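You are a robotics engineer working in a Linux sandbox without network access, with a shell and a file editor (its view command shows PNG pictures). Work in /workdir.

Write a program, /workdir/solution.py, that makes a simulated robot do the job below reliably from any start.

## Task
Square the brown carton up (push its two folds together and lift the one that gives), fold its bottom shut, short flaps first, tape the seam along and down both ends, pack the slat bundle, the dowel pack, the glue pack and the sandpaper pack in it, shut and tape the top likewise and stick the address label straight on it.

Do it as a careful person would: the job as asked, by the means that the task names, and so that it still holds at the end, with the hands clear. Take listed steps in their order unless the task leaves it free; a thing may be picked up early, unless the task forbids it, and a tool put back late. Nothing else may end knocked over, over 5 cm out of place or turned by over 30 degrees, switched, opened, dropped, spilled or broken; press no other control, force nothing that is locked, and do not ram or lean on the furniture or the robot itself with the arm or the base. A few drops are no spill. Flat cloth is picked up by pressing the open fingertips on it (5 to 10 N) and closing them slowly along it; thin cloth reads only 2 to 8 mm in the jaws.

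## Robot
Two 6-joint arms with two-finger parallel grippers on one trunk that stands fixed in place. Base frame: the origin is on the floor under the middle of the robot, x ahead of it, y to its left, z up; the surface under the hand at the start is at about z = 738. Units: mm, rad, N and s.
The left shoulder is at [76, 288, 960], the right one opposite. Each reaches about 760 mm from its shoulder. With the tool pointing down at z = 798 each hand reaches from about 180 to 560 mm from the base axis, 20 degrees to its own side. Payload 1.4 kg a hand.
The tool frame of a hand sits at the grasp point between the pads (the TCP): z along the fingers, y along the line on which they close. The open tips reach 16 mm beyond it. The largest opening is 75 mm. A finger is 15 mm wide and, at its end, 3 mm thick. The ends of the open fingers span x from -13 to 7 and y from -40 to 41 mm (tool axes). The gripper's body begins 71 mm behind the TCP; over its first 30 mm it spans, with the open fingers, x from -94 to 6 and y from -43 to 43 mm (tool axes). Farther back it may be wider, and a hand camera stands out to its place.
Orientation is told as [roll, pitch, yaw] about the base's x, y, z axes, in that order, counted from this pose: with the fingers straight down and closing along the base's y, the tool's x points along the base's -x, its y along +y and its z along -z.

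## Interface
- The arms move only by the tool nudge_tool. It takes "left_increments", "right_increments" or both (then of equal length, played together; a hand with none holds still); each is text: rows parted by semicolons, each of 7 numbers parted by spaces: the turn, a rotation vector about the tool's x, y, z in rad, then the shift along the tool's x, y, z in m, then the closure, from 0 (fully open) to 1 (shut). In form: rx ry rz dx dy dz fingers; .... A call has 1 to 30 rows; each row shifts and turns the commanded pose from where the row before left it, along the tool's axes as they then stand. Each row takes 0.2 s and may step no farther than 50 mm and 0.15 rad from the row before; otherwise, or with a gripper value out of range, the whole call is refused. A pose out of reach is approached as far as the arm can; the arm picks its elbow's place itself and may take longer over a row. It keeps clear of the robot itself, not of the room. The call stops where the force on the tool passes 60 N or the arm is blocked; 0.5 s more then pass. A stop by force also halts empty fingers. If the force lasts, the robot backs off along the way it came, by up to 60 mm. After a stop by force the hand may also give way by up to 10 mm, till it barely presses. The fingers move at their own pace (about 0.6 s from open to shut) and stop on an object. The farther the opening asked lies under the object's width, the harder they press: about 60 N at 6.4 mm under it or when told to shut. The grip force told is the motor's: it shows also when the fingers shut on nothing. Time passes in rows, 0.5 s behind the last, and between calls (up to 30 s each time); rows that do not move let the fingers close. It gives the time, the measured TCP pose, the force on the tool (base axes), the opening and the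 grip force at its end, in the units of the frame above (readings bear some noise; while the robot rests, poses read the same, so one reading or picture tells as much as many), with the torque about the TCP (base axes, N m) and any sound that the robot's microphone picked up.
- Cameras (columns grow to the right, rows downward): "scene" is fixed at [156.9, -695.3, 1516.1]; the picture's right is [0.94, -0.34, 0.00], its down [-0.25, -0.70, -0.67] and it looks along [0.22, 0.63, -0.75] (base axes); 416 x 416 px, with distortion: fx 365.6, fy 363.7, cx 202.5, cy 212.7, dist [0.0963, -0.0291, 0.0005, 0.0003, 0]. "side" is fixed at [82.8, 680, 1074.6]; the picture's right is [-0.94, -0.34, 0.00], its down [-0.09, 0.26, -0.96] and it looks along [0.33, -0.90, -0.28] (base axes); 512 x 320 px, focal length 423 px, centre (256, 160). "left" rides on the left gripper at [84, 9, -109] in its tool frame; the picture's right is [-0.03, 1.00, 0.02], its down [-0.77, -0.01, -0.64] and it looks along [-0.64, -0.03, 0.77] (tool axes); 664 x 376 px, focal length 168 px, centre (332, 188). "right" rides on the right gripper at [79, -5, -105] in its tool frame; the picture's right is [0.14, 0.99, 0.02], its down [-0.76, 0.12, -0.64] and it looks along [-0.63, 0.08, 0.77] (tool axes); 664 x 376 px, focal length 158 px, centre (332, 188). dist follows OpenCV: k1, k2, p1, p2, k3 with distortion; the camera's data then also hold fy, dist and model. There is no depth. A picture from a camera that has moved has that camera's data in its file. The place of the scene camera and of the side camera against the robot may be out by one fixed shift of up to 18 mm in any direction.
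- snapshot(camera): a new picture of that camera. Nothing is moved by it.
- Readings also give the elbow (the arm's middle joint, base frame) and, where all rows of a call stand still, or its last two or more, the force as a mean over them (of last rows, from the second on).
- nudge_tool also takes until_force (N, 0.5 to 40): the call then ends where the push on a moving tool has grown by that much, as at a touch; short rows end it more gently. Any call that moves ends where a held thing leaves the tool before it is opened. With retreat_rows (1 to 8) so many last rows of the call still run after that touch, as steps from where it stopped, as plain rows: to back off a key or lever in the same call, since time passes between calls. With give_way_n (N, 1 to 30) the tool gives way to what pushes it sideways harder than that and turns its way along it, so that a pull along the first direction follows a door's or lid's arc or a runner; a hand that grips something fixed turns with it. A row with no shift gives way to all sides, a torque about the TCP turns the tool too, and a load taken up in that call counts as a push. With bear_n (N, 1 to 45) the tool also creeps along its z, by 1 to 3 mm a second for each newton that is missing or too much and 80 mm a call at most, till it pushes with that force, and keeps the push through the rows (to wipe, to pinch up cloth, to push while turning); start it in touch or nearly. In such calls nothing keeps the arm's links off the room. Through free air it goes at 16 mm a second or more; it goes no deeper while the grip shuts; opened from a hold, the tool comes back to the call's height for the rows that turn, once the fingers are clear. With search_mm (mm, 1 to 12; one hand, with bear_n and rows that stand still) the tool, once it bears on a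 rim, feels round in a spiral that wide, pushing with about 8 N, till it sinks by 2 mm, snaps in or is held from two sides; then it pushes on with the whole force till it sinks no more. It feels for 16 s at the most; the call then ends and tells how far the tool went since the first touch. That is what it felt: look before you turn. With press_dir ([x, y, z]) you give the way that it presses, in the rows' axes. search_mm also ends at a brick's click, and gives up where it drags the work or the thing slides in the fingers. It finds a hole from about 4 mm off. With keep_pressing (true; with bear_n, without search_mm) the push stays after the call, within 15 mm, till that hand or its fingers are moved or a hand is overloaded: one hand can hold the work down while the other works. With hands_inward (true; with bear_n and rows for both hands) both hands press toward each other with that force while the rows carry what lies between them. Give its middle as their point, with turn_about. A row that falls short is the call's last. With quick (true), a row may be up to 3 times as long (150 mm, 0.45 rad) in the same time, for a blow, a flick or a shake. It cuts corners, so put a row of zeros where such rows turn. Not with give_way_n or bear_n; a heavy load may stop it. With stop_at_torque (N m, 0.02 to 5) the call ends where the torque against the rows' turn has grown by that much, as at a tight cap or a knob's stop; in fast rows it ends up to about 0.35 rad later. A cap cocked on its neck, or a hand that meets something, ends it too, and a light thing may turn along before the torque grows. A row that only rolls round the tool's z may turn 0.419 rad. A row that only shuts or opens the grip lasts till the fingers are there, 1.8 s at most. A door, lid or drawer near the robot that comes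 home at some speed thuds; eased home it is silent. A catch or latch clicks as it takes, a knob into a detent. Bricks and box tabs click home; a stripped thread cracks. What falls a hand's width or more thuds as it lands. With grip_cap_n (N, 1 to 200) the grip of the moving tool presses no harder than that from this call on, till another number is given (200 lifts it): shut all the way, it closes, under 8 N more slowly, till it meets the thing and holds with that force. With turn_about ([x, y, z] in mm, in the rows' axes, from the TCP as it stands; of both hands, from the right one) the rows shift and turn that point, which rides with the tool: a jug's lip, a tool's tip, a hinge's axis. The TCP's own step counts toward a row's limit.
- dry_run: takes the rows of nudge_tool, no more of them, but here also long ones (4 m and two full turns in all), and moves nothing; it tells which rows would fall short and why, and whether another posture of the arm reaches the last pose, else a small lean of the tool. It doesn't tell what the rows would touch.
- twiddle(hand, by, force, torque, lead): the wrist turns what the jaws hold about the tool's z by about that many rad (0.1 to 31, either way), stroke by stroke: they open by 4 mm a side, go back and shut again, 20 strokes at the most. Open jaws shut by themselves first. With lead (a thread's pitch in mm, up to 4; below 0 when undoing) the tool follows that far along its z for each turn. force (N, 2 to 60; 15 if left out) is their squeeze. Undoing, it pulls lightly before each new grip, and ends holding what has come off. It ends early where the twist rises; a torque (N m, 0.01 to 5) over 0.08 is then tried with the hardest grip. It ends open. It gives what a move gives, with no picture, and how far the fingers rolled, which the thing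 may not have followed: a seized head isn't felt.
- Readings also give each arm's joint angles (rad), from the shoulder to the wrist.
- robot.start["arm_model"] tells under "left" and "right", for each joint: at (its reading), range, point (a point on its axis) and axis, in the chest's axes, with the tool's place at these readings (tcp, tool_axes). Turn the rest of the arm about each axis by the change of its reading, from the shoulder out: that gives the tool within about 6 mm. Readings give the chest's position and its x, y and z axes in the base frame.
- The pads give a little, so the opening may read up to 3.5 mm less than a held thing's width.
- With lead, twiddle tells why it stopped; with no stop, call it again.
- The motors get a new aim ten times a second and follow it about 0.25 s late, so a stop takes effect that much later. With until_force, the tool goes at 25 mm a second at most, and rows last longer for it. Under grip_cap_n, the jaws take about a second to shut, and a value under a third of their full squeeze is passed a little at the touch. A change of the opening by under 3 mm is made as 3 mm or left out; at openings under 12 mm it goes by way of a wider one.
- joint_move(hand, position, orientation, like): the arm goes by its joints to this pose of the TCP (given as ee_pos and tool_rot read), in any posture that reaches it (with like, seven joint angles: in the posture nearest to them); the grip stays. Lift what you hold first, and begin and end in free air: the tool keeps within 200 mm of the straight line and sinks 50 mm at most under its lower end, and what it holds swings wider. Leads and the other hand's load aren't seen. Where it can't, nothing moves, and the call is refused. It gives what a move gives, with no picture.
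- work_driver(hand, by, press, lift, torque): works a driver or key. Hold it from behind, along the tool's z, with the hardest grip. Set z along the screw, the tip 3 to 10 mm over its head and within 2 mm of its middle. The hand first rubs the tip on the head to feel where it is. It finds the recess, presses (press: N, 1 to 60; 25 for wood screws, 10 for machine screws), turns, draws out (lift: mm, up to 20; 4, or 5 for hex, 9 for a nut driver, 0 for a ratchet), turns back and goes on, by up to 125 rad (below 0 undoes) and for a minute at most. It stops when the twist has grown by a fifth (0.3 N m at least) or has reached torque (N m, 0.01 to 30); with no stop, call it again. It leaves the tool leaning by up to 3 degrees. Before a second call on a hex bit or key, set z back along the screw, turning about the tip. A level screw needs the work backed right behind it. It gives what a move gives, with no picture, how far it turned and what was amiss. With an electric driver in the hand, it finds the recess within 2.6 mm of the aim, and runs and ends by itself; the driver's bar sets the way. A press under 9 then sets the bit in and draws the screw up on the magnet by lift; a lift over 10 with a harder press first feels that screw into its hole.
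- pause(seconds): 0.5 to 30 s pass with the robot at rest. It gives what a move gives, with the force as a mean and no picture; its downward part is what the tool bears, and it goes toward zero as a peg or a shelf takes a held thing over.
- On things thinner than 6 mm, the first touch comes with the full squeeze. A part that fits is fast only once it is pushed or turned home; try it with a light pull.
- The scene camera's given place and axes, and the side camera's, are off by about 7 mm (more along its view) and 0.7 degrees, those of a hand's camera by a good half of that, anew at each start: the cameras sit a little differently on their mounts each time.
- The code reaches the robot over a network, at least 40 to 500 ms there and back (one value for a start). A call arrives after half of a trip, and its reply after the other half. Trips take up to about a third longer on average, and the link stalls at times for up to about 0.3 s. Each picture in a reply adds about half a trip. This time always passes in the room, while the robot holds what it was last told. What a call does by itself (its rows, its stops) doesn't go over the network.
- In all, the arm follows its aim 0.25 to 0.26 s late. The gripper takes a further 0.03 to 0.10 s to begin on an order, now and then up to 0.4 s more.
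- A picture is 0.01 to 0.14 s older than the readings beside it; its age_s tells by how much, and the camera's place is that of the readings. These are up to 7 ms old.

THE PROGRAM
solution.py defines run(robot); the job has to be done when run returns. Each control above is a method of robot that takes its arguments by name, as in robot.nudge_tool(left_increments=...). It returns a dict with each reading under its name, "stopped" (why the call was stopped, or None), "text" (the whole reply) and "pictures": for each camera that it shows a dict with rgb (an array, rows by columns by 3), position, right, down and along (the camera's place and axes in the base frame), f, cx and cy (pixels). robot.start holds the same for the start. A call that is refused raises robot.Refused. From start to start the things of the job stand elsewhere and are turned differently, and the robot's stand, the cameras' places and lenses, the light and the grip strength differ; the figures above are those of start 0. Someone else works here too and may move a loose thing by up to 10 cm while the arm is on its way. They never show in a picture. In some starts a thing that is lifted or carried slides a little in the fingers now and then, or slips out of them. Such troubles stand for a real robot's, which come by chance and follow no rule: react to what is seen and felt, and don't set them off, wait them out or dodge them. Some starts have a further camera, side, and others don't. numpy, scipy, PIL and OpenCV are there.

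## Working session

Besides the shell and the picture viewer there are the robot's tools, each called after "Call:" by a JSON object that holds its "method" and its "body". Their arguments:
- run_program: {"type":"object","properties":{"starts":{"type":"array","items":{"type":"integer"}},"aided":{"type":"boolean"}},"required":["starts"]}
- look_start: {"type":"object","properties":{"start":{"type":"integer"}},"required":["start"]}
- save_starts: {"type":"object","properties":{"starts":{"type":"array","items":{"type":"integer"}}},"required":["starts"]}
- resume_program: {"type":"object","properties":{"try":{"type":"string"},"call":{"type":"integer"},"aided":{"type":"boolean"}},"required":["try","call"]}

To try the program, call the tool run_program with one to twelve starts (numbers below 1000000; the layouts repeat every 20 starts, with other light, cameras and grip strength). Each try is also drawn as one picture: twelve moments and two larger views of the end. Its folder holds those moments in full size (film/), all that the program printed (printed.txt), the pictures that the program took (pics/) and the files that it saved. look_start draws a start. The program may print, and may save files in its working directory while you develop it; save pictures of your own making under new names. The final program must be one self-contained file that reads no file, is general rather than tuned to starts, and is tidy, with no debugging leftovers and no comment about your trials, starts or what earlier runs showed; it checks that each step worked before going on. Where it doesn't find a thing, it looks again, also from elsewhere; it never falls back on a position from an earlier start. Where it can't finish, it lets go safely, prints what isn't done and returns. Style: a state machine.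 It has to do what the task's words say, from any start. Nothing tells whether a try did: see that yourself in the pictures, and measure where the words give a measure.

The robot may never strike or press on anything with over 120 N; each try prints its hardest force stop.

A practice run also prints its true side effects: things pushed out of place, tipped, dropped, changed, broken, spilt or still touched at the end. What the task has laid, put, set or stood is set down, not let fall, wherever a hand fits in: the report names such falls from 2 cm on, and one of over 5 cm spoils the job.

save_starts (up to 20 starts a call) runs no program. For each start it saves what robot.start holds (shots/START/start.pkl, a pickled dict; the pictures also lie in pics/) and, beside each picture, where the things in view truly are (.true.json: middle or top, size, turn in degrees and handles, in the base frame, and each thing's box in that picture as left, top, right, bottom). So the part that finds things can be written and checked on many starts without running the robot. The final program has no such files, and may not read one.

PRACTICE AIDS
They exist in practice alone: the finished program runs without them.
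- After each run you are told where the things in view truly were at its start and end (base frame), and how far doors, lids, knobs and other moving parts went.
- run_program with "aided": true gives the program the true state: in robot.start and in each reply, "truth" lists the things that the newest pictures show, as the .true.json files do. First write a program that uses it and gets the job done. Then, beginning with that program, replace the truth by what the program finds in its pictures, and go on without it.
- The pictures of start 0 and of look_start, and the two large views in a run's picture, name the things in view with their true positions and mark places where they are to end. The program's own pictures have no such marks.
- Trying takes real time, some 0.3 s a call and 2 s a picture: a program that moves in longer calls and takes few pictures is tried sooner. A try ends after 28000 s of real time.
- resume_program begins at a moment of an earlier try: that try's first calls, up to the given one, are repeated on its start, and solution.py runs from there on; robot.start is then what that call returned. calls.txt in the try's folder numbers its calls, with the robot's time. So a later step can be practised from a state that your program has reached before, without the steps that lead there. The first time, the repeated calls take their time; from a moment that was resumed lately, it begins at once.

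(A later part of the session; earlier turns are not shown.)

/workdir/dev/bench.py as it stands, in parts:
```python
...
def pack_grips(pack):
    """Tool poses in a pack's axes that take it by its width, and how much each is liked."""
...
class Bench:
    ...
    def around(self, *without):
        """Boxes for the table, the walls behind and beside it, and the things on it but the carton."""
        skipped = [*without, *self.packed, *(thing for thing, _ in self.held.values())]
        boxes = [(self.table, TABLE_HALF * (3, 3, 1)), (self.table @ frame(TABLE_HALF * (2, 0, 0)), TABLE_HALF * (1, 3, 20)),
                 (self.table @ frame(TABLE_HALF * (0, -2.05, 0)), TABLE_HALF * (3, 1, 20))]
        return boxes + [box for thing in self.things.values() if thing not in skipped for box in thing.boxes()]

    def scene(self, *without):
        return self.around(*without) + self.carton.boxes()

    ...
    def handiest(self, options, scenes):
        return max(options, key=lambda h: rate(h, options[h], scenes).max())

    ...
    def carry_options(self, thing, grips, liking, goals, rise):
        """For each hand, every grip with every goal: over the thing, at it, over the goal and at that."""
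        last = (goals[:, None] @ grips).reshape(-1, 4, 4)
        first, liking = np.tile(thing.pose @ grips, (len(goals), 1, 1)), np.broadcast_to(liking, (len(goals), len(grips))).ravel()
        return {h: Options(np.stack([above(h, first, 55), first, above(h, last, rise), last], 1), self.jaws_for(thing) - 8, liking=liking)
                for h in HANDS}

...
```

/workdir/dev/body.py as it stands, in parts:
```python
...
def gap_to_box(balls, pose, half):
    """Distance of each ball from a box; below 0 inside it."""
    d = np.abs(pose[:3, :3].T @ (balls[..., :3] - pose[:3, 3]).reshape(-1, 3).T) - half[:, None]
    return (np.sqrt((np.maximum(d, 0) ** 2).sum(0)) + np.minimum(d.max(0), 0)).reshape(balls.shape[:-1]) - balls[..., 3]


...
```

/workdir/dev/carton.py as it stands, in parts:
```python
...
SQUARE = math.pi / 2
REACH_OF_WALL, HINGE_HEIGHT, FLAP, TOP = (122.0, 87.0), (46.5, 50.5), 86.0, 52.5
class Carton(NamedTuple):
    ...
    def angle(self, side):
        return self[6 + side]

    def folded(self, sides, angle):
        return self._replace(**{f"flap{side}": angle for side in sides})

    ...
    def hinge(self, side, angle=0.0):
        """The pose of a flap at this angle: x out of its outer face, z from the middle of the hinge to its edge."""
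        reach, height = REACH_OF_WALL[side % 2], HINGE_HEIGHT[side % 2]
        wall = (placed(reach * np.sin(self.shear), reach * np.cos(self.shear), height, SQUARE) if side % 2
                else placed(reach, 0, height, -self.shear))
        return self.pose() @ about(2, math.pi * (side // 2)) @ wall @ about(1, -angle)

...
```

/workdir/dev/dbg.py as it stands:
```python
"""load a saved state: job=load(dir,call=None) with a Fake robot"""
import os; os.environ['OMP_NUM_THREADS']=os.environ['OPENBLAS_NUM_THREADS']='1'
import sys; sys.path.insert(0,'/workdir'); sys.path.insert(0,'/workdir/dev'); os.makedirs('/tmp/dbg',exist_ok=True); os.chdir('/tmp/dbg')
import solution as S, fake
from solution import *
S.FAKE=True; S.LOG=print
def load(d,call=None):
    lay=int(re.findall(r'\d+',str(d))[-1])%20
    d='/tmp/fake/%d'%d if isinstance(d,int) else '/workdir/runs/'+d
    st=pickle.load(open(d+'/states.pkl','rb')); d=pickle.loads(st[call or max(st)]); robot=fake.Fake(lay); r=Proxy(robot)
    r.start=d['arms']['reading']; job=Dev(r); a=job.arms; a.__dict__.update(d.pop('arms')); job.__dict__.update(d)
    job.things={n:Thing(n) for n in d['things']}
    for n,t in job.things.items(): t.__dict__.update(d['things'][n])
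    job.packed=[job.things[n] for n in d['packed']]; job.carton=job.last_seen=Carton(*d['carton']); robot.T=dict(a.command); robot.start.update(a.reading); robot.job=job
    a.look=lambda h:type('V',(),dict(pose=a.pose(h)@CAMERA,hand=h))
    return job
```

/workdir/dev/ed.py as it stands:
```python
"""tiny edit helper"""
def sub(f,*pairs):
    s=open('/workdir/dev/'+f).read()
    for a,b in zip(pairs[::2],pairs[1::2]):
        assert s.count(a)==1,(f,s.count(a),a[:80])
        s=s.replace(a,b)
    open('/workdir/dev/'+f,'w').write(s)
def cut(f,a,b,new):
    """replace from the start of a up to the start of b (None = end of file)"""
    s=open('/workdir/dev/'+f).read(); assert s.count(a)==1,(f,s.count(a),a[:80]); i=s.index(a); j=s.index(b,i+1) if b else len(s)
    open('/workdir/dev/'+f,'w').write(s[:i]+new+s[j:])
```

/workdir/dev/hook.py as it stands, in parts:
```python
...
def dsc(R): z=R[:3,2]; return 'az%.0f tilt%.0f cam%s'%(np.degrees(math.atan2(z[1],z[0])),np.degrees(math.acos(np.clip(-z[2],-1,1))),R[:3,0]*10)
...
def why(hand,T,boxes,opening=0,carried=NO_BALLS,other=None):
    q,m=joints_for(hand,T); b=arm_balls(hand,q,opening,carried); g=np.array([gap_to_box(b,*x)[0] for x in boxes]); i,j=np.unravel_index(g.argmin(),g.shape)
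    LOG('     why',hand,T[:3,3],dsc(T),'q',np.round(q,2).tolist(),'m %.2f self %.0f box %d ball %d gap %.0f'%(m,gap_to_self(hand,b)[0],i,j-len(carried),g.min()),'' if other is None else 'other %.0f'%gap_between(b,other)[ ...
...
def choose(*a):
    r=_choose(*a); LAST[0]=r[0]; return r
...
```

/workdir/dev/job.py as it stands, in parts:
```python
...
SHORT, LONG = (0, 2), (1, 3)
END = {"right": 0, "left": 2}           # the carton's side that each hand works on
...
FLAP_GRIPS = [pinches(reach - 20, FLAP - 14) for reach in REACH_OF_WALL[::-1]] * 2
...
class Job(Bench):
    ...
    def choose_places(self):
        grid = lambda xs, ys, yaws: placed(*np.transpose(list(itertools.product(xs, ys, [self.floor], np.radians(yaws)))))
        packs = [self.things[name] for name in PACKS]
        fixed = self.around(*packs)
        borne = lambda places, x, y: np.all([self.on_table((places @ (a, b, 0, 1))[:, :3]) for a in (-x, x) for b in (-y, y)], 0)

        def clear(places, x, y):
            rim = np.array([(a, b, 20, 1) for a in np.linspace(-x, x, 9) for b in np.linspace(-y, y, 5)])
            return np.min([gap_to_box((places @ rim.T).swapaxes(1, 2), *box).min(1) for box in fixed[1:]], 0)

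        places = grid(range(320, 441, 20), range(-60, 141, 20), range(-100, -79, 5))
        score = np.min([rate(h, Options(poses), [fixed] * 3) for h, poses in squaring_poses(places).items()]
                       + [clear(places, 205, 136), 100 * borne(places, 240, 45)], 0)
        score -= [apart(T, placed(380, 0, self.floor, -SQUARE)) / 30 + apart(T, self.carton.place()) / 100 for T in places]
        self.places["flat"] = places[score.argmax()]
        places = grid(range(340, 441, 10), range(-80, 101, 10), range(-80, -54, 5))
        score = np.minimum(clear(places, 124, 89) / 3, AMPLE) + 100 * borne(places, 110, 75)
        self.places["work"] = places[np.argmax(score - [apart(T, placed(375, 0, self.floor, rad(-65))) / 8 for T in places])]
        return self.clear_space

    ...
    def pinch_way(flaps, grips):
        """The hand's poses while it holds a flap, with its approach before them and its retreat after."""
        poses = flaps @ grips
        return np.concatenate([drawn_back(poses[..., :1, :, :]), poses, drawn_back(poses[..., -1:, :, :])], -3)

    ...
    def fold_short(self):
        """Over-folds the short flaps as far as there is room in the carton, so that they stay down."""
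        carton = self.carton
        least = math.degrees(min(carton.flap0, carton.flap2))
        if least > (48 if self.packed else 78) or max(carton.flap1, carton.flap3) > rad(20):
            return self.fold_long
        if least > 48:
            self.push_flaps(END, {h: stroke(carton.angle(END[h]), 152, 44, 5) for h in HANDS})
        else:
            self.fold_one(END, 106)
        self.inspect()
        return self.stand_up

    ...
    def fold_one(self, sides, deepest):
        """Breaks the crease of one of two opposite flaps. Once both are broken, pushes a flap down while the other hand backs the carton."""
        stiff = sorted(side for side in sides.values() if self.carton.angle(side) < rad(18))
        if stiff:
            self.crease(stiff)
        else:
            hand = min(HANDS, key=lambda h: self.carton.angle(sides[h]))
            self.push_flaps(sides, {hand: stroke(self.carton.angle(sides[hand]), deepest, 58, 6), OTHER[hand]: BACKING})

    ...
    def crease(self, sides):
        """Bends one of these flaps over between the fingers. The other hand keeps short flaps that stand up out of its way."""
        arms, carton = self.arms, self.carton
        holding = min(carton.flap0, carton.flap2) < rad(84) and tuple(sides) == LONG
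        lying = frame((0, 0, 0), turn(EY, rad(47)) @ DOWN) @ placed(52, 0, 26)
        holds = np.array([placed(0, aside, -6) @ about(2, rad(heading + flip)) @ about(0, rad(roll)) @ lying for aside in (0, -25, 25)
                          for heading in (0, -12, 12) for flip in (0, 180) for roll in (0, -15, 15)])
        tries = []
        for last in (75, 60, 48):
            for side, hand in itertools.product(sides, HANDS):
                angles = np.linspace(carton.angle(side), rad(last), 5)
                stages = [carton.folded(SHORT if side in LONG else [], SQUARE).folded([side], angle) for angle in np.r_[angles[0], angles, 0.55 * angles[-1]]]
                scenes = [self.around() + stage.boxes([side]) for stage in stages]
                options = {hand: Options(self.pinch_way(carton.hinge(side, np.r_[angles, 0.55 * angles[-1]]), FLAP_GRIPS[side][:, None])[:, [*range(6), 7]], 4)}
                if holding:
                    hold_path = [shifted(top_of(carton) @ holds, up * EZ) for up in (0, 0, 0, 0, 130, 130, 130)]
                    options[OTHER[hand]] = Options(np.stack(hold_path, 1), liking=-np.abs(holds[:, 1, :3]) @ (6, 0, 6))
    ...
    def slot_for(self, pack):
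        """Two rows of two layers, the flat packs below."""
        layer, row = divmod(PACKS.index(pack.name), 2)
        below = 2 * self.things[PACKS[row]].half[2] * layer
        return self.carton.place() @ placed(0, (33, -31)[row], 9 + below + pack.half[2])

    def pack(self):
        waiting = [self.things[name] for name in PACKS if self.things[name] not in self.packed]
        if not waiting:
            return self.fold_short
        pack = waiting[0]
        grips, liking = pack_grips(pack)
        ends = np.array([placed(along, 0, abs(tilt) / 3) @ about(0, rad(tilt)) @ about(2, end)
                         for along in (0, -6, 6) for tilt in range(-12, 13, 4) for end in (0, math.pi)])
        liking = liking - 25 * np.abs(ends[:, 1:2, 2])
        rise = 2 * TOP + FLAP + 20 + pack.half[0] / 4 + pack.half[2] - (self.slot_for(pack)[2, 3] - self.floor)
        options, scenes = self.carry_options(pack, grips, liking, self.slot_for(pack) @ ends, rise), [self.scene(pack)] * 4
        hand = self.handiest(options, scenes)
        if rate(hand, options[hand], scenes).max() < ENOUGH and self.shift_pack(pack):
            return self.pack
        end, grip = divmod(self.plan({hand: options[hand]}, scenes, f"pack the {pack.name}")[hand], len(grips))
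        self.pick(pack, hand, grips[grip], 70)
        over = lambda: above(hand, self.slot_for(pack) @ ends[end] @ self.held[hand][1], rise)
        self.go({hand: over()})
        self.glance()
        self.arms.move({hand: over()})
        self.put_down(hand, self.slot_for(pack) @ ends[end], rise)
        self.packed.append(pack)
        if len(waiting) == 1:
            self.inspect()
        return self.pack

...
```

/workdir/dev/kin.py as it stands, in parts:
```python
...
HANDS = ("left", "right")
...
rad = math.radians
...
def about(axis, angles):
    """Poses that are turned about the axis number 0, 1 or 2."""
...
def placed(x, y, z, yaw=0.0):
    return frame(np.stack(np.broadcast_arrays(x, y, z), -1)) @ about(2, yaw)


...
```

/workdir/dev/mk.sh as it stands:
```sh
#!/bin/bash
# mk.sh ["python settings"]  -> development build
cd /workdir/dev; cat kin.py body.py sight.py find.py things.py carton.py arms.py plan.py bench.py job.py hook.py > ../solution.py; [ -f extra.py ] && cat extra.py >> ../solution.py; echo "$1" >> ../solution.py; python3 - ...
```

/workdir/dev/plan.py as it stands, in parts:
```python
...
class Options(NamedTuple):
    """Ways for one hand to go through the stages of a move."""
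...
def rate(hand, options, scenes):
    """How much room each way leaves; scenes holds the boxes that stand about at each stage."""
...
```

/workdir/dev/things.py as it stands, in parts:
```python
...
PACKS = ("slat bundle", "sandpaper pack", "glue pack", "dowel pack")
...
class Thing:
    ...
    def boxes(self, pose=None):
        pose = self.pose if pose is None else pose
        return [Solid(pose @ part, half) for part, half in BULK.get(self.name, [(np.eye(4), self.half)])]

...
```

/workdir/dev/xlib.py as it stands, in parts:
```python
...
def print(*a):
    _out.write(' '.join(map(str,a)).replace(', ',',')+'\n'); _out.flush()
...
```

```bash
cd /workdir/dev; cat > /tmp/q.py <<'E'
import sys; sys.path.insert(0,'/workdir/dev')
from dbg import *
for lay in (0,2,8,12,14,13):
    calls=[int(l.split()[3]) for l in open('/tmp/fake/%d/out.txt'%lay) if l.startswith('== pack')]
    s=load(lay,calls[0]); row=[]
    for name in PACKS:
      pack=s.things[name]
      for dy in (0,1):
        grips, liking = pack_grips(pack); slot=s.slot_for(pack)
        G=list(itertools.product((0, -20, 20, -38, 38) if pack.half[0] > 80 else (0,), (0, -15, 15, 30, 42, -30), (0, -12, 12), (0, 1)))
        if dy: slot=slot@placed(0,-64 if PACKS.index(name)%2==0 else 64,0)
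        E=list(itertools.product(((0, -6, 6) if name==PACKS[0] else (0,-15,15)),range(-12, 13, 4),(0,math.pi)))
        ends = np.array([placed(along, 0, abs(tilt) / 3) @ about(0, rad(tilt)) @ about(2, end) for along,tilt,end in E])
        liking = liking - 25 * np.abs(ends[:, 1:2, 2])
        rise = 2 * TOP + FLAP + 20 + pack.half[0] / 4 + pack.half[2] - (slot[2, 3] - s.floor)
        o=s.carry_options(pack, grips, liking, slot @ ends, rise); h=s.handiest(o,[s.scene(pack)]*4); w=rate(h,o[h],[s.scene(pack)]*4).argmax(); e,g=divmod(w,len(grips))
        row.append('%s g%s e%s %d'%(h[0],G[g][:3],E[e][:2],rate(h,o[h]._replace(liking=0.0),[s.scene(pack)]*4)[w]))
      row.append('|')
    print(lay,*[r.replace(', ',',') for r in row])
E
python3 /tmp/q.py
```

```text
0 l g(-20,15,0) e(6,4) 26 l g(-20,15,0) e(0,0) 24 | l g(0,15,0) e(15,0) 14 l g(0,15,0) e(15,4) 14 | r g(0,0,0) e(0,12) 26 r g(0,0,0) e(0,0) 26 | l g(0,15,0) e(15,0) 14 l g(0,0,0) e(0,8) 17 |
2 l g(20,15,0) e(6,4) 26 l g(20,15,0) e(0,0) 24 | l g(0,15,0) e(15,0) 14 l g(0,15,0) e(15,4) 14 | l g(0,0,0) e(0,8) 18 l g(0,15,0) e(15,0) 13 | l g(0,0,0) e(0,4) 13 l g(0,0,0) e(0,8) 19 |
8 l g(20,15,0) e(6,4) 26 l g(20,15,0) e(0,0) 24 | r g(0,0,0) e(0,0) 24 r g(0,0,-12) e(0,8) 26 | l g(0,0,0) e(0,8) 16 l g(0,15,0) e(15,0) 14 | l g(0,15,0) e(15,0) 14 l g(0,15,0) e(15,0) 14 |
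12 l g(20,15,0) e(6,4) 26 l g(20,15,0) e(0,0) 24 | l g(0,15,0) e(15,0) 13 l g(0,15,0) e(15,4) 13 | l g(0,0,0) e(0,8) 18 l g(0,15,0) e(15,0) 14 | l g(0,0,0) e(0,4) 15 l g(0,0,0) e(0,8) 22 |
14 l g(-20,15,0) e(6,4) 26 l g(-20,15,0) e(0,0) 24 | r g(0,0,0) e(0,0) 24 r g(0,0,-12) e(0,8) 26 | r g(0,0,0) e(0,12) 26 r g(0,0,0) e(0,0) 26 | l g(0,15,0) e(15,0) 14 l g(0,15,0) e(15,0) 14 |
13 l g(20,15,0) e(6,4) 26 l g(20,15,0) e(0,0) 24 | l g(0,15,0) e(15,0) 14 l g(0,15,0) e(15,4) 14 | l g(0,0,0) e(0,8) 20 l g(0,0,0) e(0,4) 14 | l g(0,0,0) e(0,4) 14 l g(0,0,0) e(0,8) 20 |
```

```bash
cd /workdir/dev; python3 - <<'E'
from ed import *
sub('job.py','(33, -31)[row]','(-32, 31)[row]','''        ends = np.array([placed(along, 0, abs(tilt) / 3)''','''        play = min(106 - pack.half[0], 22)
        ends = np.array([placed(along, 0, abs(tilt) / 3)''','for along in (0, -6, 6) for tilt','for along in (0, -play, play) for tilt')
E
./mk.sh; cat > fk.sh <<'E'
#!/bin/bash
cd /workdir/dev; python3 fake.py $* | grep -v 'lim 0 DONE'; cat /tmp/fake/*/out.txt | grep ' plan ' | sed -E 's/.*plan //; s/ [lr] az.*//' | awk '{v=$NF; $NF=""; n[$0]++; if(!($0 in m)||v<m[$0])m[$0]=v} END{for(k in n)printf "%s%d/%d; ", k,n[k],m[k]}'
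E
chmod +x fk.sh; time ./fk.sh
```

```text
1 == withdraw call 586 t 0 cpu 31 lim 2 DONE
5 == recover call 437 t 0 cpu 26 lim 0 STOP recover
crease a flap 159/9; push it along 109/13; fold the flaps 178/9; pack the slat bundle 20/40; tape the seam 78/13; take the label 19/41; move the slat bundle 19/39; press the label 19/23; pack the glue pack 20/37; move the glue pack 17/33; turn the carton over 20/26; move the carton 44/15; move the dowel pack 17/24; move the sandpaper pack 17/28; pack the dowel pack 20/34; pack the sandpaper pack 20/35; move the tape gun 30/24; 
real	5m18.099s
user	9m58.000s
sys	0m24.245s
```

```bash
cd /workdir/dev; grep -B3 -A1 '!!' /tmp/fake/1/out.txt | cut -c1-150; grep -h floor /tmp/fake/*/out.txt | sed 's/.*work//' | tr '\n' ' '; tail -9 /tmp/fake/5/out.txt | cut -c1-160; for i in $(seq 0 19); do echo -n "$i: "; grep -e 'plan crease' -e 'plan fold' /tmp/fake/$i/out.txt | awk '{printf "%s%s ", substr($3,1,1), $6}'; echo; done | sort -k2 | uniq -f1 | head -12; grep -h 'plan tape' /tmp/fake/[0-3]/out.txt | cut -c1-120 | head -3
```

```text
   350 plan pack the glue pack 47 l az-0 tilt15 cam[-10 0 -3]
== pack call 361 t 0 cpu 19
   361 plan pack the dowel pack 34 l az0 tilt0 cam[-8 -6 0]
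   >> 369 !! limit left [0.74, 0.97, 0.64, 1.52, 1.57, -0.39]
   >> 372 !! limit left [0.74, 0.97, 0.64, 1.52, 1.57, -0.39]
== pack call 374 t 0 cpu 20
(370 0 y-65) (370 0 y-65) (370 0 y-65) (370 0 y-65) (380 0 y-65) (370 20 y-65) (370 0 y-65) (370 0 y-65) (370 0 y-65) (370 0 y-65) (370 0 y-65) (370 0 y-65) (370 0 y-65) (370 0 y-65) (370 0 y-65) (360 20 y-65) (370 0 y-65) (370 0 y-65) (370 0 y-65) (370 0 y-65) == stand_up call 421 t 0 cpu 25
== pack call 421 t 0 cpu 25
== fold_short call 421 t 0 cpu 25
== fold_long call 421 t 0 cpu 25
   421 plan crease a flap 24 l az-65 tilt45 cam[-3 6 -7] r az113 tilt49 cam[-6 4 7]
== fold_long call 437 t 0 cpu 26
TROUBLE 437 fold_long there is no room to crease a flap 8 fold_one>crease>plan>plan
== recover call 437 t 0 cpu 26
STOP recover
11: c25 c21 f27 f27 f9 c25 c19 f27 f27 c27 c27 f27 f27 c23 c15 f27 f27 
15: c25 c21 f27 f27 f9 c25 c19 f27 f27 c27 c27 f27 f27 c24 c15 f27 f27 
8: c25 c21 f27 f27 f9 c25 c19 f27 f27 c27 c27 f27 f27 c25 c15 f27 f27 
3: c25 c21 f27 f27 f9 c25 c20 f27 f27 c27 c27 f27 f27 c26 c16 f27 f27 
5: c25 c21 f27 f27 f9 c26 c19 f27 f27 c27 c27 f27 f27 c24 
13: c25 c21 f27 f27 f9 c26 c19 f27 f27 c27 c27 f27 f27 c24 c9 f27 f27 
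19: c26 c21 f27 f27 f9 c25 c19 f27 f27 c27 c27 f27 f27 c24 c14 f27 f27 
10: c26 c22 f27 f27 f10 c25 c19 f27 f27 c27 c27 f27 f27 c24 c13 f27 f27 
14: c26 c22 f27 f27 f10 c25 c19 f27 f27 c27 c27 f27 f27 c24 c14 f27 f27 
0: c26 c22 f27 f27 f9 c25 c19 f27 f27 c27 c27 f27 f27 c24 c14 f27 f27 
12: c26 c22 f27 f27 f9 c26 c19 f27 f27 c27 c27 f27 f27 c24 c17 f27 f27 
   232 plan tape the seam 13 l az-65 tilt36 cam[-3 7 -6] r az25 tilt80 cam[-2 -1 -10]
   286 plan tape the seam 13 l az-65 tilt36 cam[-3 7 -6] r az25 tilt80 cam[-2 -1 -10]
   488 plan tape the seam 18 l az-65 tilt36 cam[-3 7 -6] r az25 tilt80 cam[-2 -1 -10]
```

```bash
cd /workdir/dev; cat > rb.py <<'E'
"""rb.py LAYOUT state[,state] : plan ratings under perturbed carton places"""
from dbg import *
from multiprocessing import Pool
class Out(Exception): pass
def one(a):
    lay,n,c=a; row=[]
    for dx,dy,yaw in [(0,0,0),(25,0,0),(-25,0,0),(0,30,0),(0,-30,0),(0,0,10),(0,0,-10),(-20,25,0),(20,-25,0)]:
        s=load(lay,c); k=s.carton; s.carton=k._replace(x=k.x+dx,y=k.y+dy,yaw=k.yaw+rad(yaw)); S.LOG=lambda *a:0
        def plan(o,sc,p):
            r,w=choose(o,sc); raise Out(p,r,' '.join(h[0]+dsc(o[h].poses[w[h],1]).split(' cam')[0] for h in w))
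        s.plan=plan
        try: getattr(s,n)()
        except Out as e: row.append(e.args)
    if row: return '%s %d %s %s  %s'%(n,c,row[0][0][:6],' '.join('%3d'%r[1] for r in row),row[0][2])
if __name__=='__main__':
    lay=int(sys.argv[1]); L=[l.split() for l in open('/tmp/fake/%d/out.txt'%lay) if l.startswith('==')]
    print('0 +x -x +y -y +yaw -yaw -x+y +x-y')
    for r in Pool(2).map(one,[(lay,a[1],int(a[3])) for a,b in zip(L,L[1:]) if a[1] in sys.argv[2].split(',') and a[3]!=b[3]],1):
        if r: print(r)
E
time python3 rb.py 0 fold_short,fold_long,tape,tip_over,pack
```

```text
0 +x -x +y -y +yaw -yaw -x+y +x-y
fold_short 117 crease  25  25  25  25  26  26  25  25  26  raz15 tilt30
fold_short 130 crease  21  21  21  21  23  25  20  21  23  raz15 tilt45
fold_short 145 fold t  26  26  26  26  26  26  26  26  26  laz-65 tilt50 raz58 tilt60
fold_short 156 fold t  26  26  26  26  26  26  26  26  26  laz-26 tilt30 raz82 tilt50
fold_short 164 fold t   9   9   9   9  11  11  15   9  11  laz0 tilt20 raz72 tilt20
fold_long 172 crease  24  25  24  25  25  25  17  23  25  laz-65 tilt75 raz101 tilt49
fold_long 188 crease  18  23  16  18  21  18  19  14  23  laz-65 tilt75
fold_long 201 fold t  26  26  26  26  26  26  26  26  26  laz-82 tilt50 raz0 tilt50
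fold_long 210 fold t  26  26  26  26  26  26  25  26  26  laz-98 tilt50 raz86 tilt60
tape 232 tape t  13  13  13  13  13  13  13  13  13  laz-65 tilt36 raz25 tilt80
tape 286 tape t  13  13  13  13  13  13  13  13  13  laz-65 tilt36 raz25 tilt80
tip_over 319 turn t  26  26  26  26  26  25  26  26  26  laz-86 tilt60 raz86 tilt60
pack 345 pack t  47  47  47  47  47  47  47  47  47  laz-0 tilt15
pack 356 pack t  45  45  45  45  45  47  43  45  45  laz-0 tilt15
pack 367 pack t  48  48  48  48  48  48  48  48  48  raz0 tilt0
pack 380 pack t  47  47  47  47  47  47  47  47  46  laz0 tilt15
fold_short 394 crease  26  26  26  26  26  26  26  26  26  raz25 tilt30
fold_short 407 crease  26  26  26  26  26  26  26  26  26  raz25 tilt30
fold_short 420 fold t  26  26  26  26  26  26  26  26  26  laz-26 tilt30 raz95 tilt40
fold_short 431 fold t  26  26  26  26  26  26  26  26  26  laz-77 tilt30 raz77 tilt30
fold_long 439 crease  23  25  23  23  23  23  25  19  25  laz-65 tilt45 raz113 tilt49
fold_long 456 crease  14  22   6   7  21  13  14   5  25  laz-65 tilt60
fold_long 468 fold t  26  26  26  26  26  26  26  26  26  laz-77 tilt30 raz72 tilt20
fold_long 478 fold t  26  26  26  26  26  26  26  26  26  laz-98 tilt50 raz57 tilt40
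tape 488 tape t  18  18  18  18  18  18  17  18  18  laz-65 tilt36 raz25 tilt80
tape 540 tape t  18  18  18  18  18  18  17  18  18  laz-65 tilt36 raz25 tilt80
real	0m18.615s
user	0m34.698s
sys	0m0.954s
```

```bash
cd /workdir/dev; cat > /tmp/q.py <<'E'
import sys; sys.path.insert(0,'/workdir/dev')
from dbg import *
for lay in range(20):
    calls=[int(l.split()[3]) for l in open('/tmp/fake/%d/out.txt'%lay) if l.startswith('== square')]
    s=load(lay,calls[0]); row=[]
    rim = np.array([(a, b, 20, 1) for a in np.linspace(-124, 124, 9) for b in np.linspace(-89, 89, 5)])
    for P in ((370,0,-65),(385,-15,-65),(400,10,-65),(360,-35,-65)):
        T=placed(P[0],P[1],s.floor,rad(P[2])); row.append(min((min(gap_to_box((T@rim.T).T[None],*b).min() for b in s.things[n].boxes()),n[:4]) for n in ('tape gun','label','leaflet')))
    if row[1][0]<90: print(lay,' '.join('%.0f %s'%r for r in row))
s=load(0,456); s.carton=s.carton._replace(x=350,y=25); c=s.carton
for hand in HANDS:
  for last in (48,40):
    side=3; angles=np.linspace(0,rad(last),5); P=s.pinch_way(c.hinge(side,np.r_[angles,.55*angles[-1]]),FLAP_GRIPS[side][:,None])[:,[*range(6),7]]
    stages = [c.folded(SHORT, SQUARE).folded([side], angle) for angle in np.r_[angles[0], angles, 0.55 * angles[-1]]]; scenes=[s.around()+st.boxes([side]) for st in stages]
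    r=np.array([rate(hand,Options(P[:,k:k+1],4),scenes[k:k+1]) for k in range(7)]).T
    for w in np.argsort(-r.min(1))[:2]: print(hand,last,FLAP_GRIPS[side][w][:3,3],r[w]); k=r[w].argmin(); why(hand,P[w,k],scenes[k],4)
E
python3 /tmp/q.py
```

```text
5 54 labe 35 labe 52 labe 31 labe
13 60 labe 42 labe 57 labe 38 labe
19 81 labe 65 labe 51 labe 90 labe
left 48 [0 102 72] [27 27 27 27 27 26 27]
     why left [363 -82 889] az-117 tilt55 cam[-7 6 -3] q [0.63, 0.9, 1.12, 0.91, 0.64, -0.16] m 0.60 self 80 box 14 ball 18 gap 8 
left 48 [0 -102 72] [27 27 27 27 26 25 26]
     why left [277 103 889] az-135 tilt50 cam[-6 8 -2] q [0.4, 0.58, 1.68, 1.3, 0.78, -0.79] m 0.24 self 80 box 14 ball 18 gap 9 
left 40 [0 -68 72] [27 27 27 27 27 27 27]
     why left [231 75 960] az-65 tilt30 cam[-4 8 -5] q [0.88, -0.26, 2.17, 0.72, 1.45, -0.22] m 0.81 self 80 box 18 ball 0 gap 106 
left 40 [0 -34 72] [27 27 27 27 27 27 27]
     why left [245 44 960] az-65 tilt30 cam[-4 8 -5] q [0.91, -0.13, 2.07, 0.69, 1.46, -0.19] m 0.84 self 80 box 18 ball 0 gap 106 
right 48 [0 34 72] [26 26 27 26 7 -15 -3]
     why right [334 -20 889] az138 tilt70 cam[4 7 6] q [0.37, 1.02, 1.34, 1.68, 0.58, 1.48] m -0.15 self 80 box 9 ball 19 gap 8 
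right 48 [0 68 72] [2 26 23 8 -6 -20 -20]
     why right [357 -105 918] az122 tilt77 cam[3 4 9] q [0.1, 0.97, 1.5, 1.74, 0.5, 0.92] m -0.20 self 80 box 11 ball 3 gap 56 
right 40 [0 34 72] [26 26 27 26 19 -0 5]
     why right [327 -23 896] az135 tilt67 cam[3 7 7] q [0.36, 0.92, 1.47, 1.54, 0.57, 1.47] m -0.00 self 80 box 11 ball 19 gap 13 
right 40 [0 68 72] [26 27 26 24 6 -11 -6]
     why right [342 -54 896] az135 tilt67 cam[3 7 7] q [0.28, 0.96, 1.41, 1.64, 0.64, 1.37] m -0.11 self 80 box 11 ball 6 gap 32 
```

```bash
cd /workdir/dev; sed -i 's/for lay in range(20):/for lay in []:/; s/side=3;/side=1;/' /tmp/q.py; echo 'print(show(c), len(s.around()))' >> /tmp/q.py; python3 /tmp/q.py | cut -c1-150
```

```text
left 48 [0 102 72] [27 27 27 26 26 5 26]
     why left [337 132 889] az-28 tilt62 cam[2 9 -5] q [0.77, -0.18, 2.88, -0.62, 1.81, -0.87] m 0.17 self 80 box 19 ball 17 gap -1 
left 48 [0 102 72] [27 27 26 26 16 2 25]
     why left [337 132 889] az-42 tilt70 cam[4 7 -6] q [0.59, -0.09, 3.03, -1.03, 1.44, -0.96] m 0.02 self 65 box 19 ball 19 gap 14 
left 40 [0 -34 72] [27 27 27 27 27 27 27]
     why left [432 56 960] az-65 tilt30 cam[-4 8 -5] q [0.52, 0.4, 1.45, 0.85, 1.28, -0.55] m 0.69 self 80 box 12 ball 0 gap 106 
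left 40 [0 0 72] [27 27 27 27 27 27 27]
     why left [417 87 960] az-65 tilt30 cam[-4 8 -5] q [0.47, 0.3, 1.59, 0.83, 1.26, -0.59] m 0.71 self 80 box 12 ball 0 gap 106 
right 48 [0 -34 72] [5 26 27 27 27 22 27]
     why right [460 -4 951] az115 tilt45 cam[-3 6 7] q [0.33, 1.02, 0.73, 1.49, 0.79, 1.43] m 0.05 self 80 box 12 ball 0 gap 96 
right 48 [0 -34 72] [-0 26 26 26 26 26 26]
     why right [463 -12 940] az115 tilt60 cam[-2 5 9] q [0.28, 1.14, 0.72, 1.54, 0.54, 1.27] m -0.00 self 80 box 12 ball 6 gap 71 
right 40 [0 68 72] [11 22 21 21 22 24 26]
     why right [412 98 960] az115 tilt30 cam[-4 8 5] q [0.62, 0.99, 0.62, 1.43, 1.06, 1.78] m 0.11 self 80 box 12 ball 0 gap 103 
right 40 [0 34 72] [9 26 26 26 26 26 26]
     why right [426 68 960] az115 tilt30 cam[-4 8 5] q [0.55, 0.97, 0.66, 1.45, 1.05, 1.71] m 0.09 self 80 box 12 ball 0 gap 103 
C(350 25 y-65 p0 s0|86 0 86 26) 9
```

```bash
cd /workdir/dev; python3 - <<'E'
from ed import *
sub('job.py','for last in (75, 60, 48):','for last in (75, 60, 48, 40):','self.carton.angle(side) < rad(18))','self.carton.angle(side) < rad(14))',
'152, 44, 5)','152 - 5 * int(self.setbacks["fold_short"]), 44, 5)','placed(375, 0, self.floor, rad(-65))','placed(380, -10, self.floor, rad(-65))')
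E
rm /tmp/fake/*/places.pkl; ./mk.sh; ./fk.sh 5 13 0 1
```

```text
1 == withdraw call 584 t 0 cpu 29 lim 2 DONE
crease a flap 160/13; push it along 111/13; fold the flaps 180/9; pack the slat bundle 20/40; tape the seam 80/13; take the label 20/41; move the slat bundle 19/39; press the label 20/23; pack the glue pack 20/37; move the glue pack 17/33; turn the carton over 20/26; move the carton 44/15; move the dowel pack 17/24; move the sandpaper pack 17/28; pack the dowel pack 20/33; pack the sandpaper pack 20/35; move the tape gun 30/24; 
```

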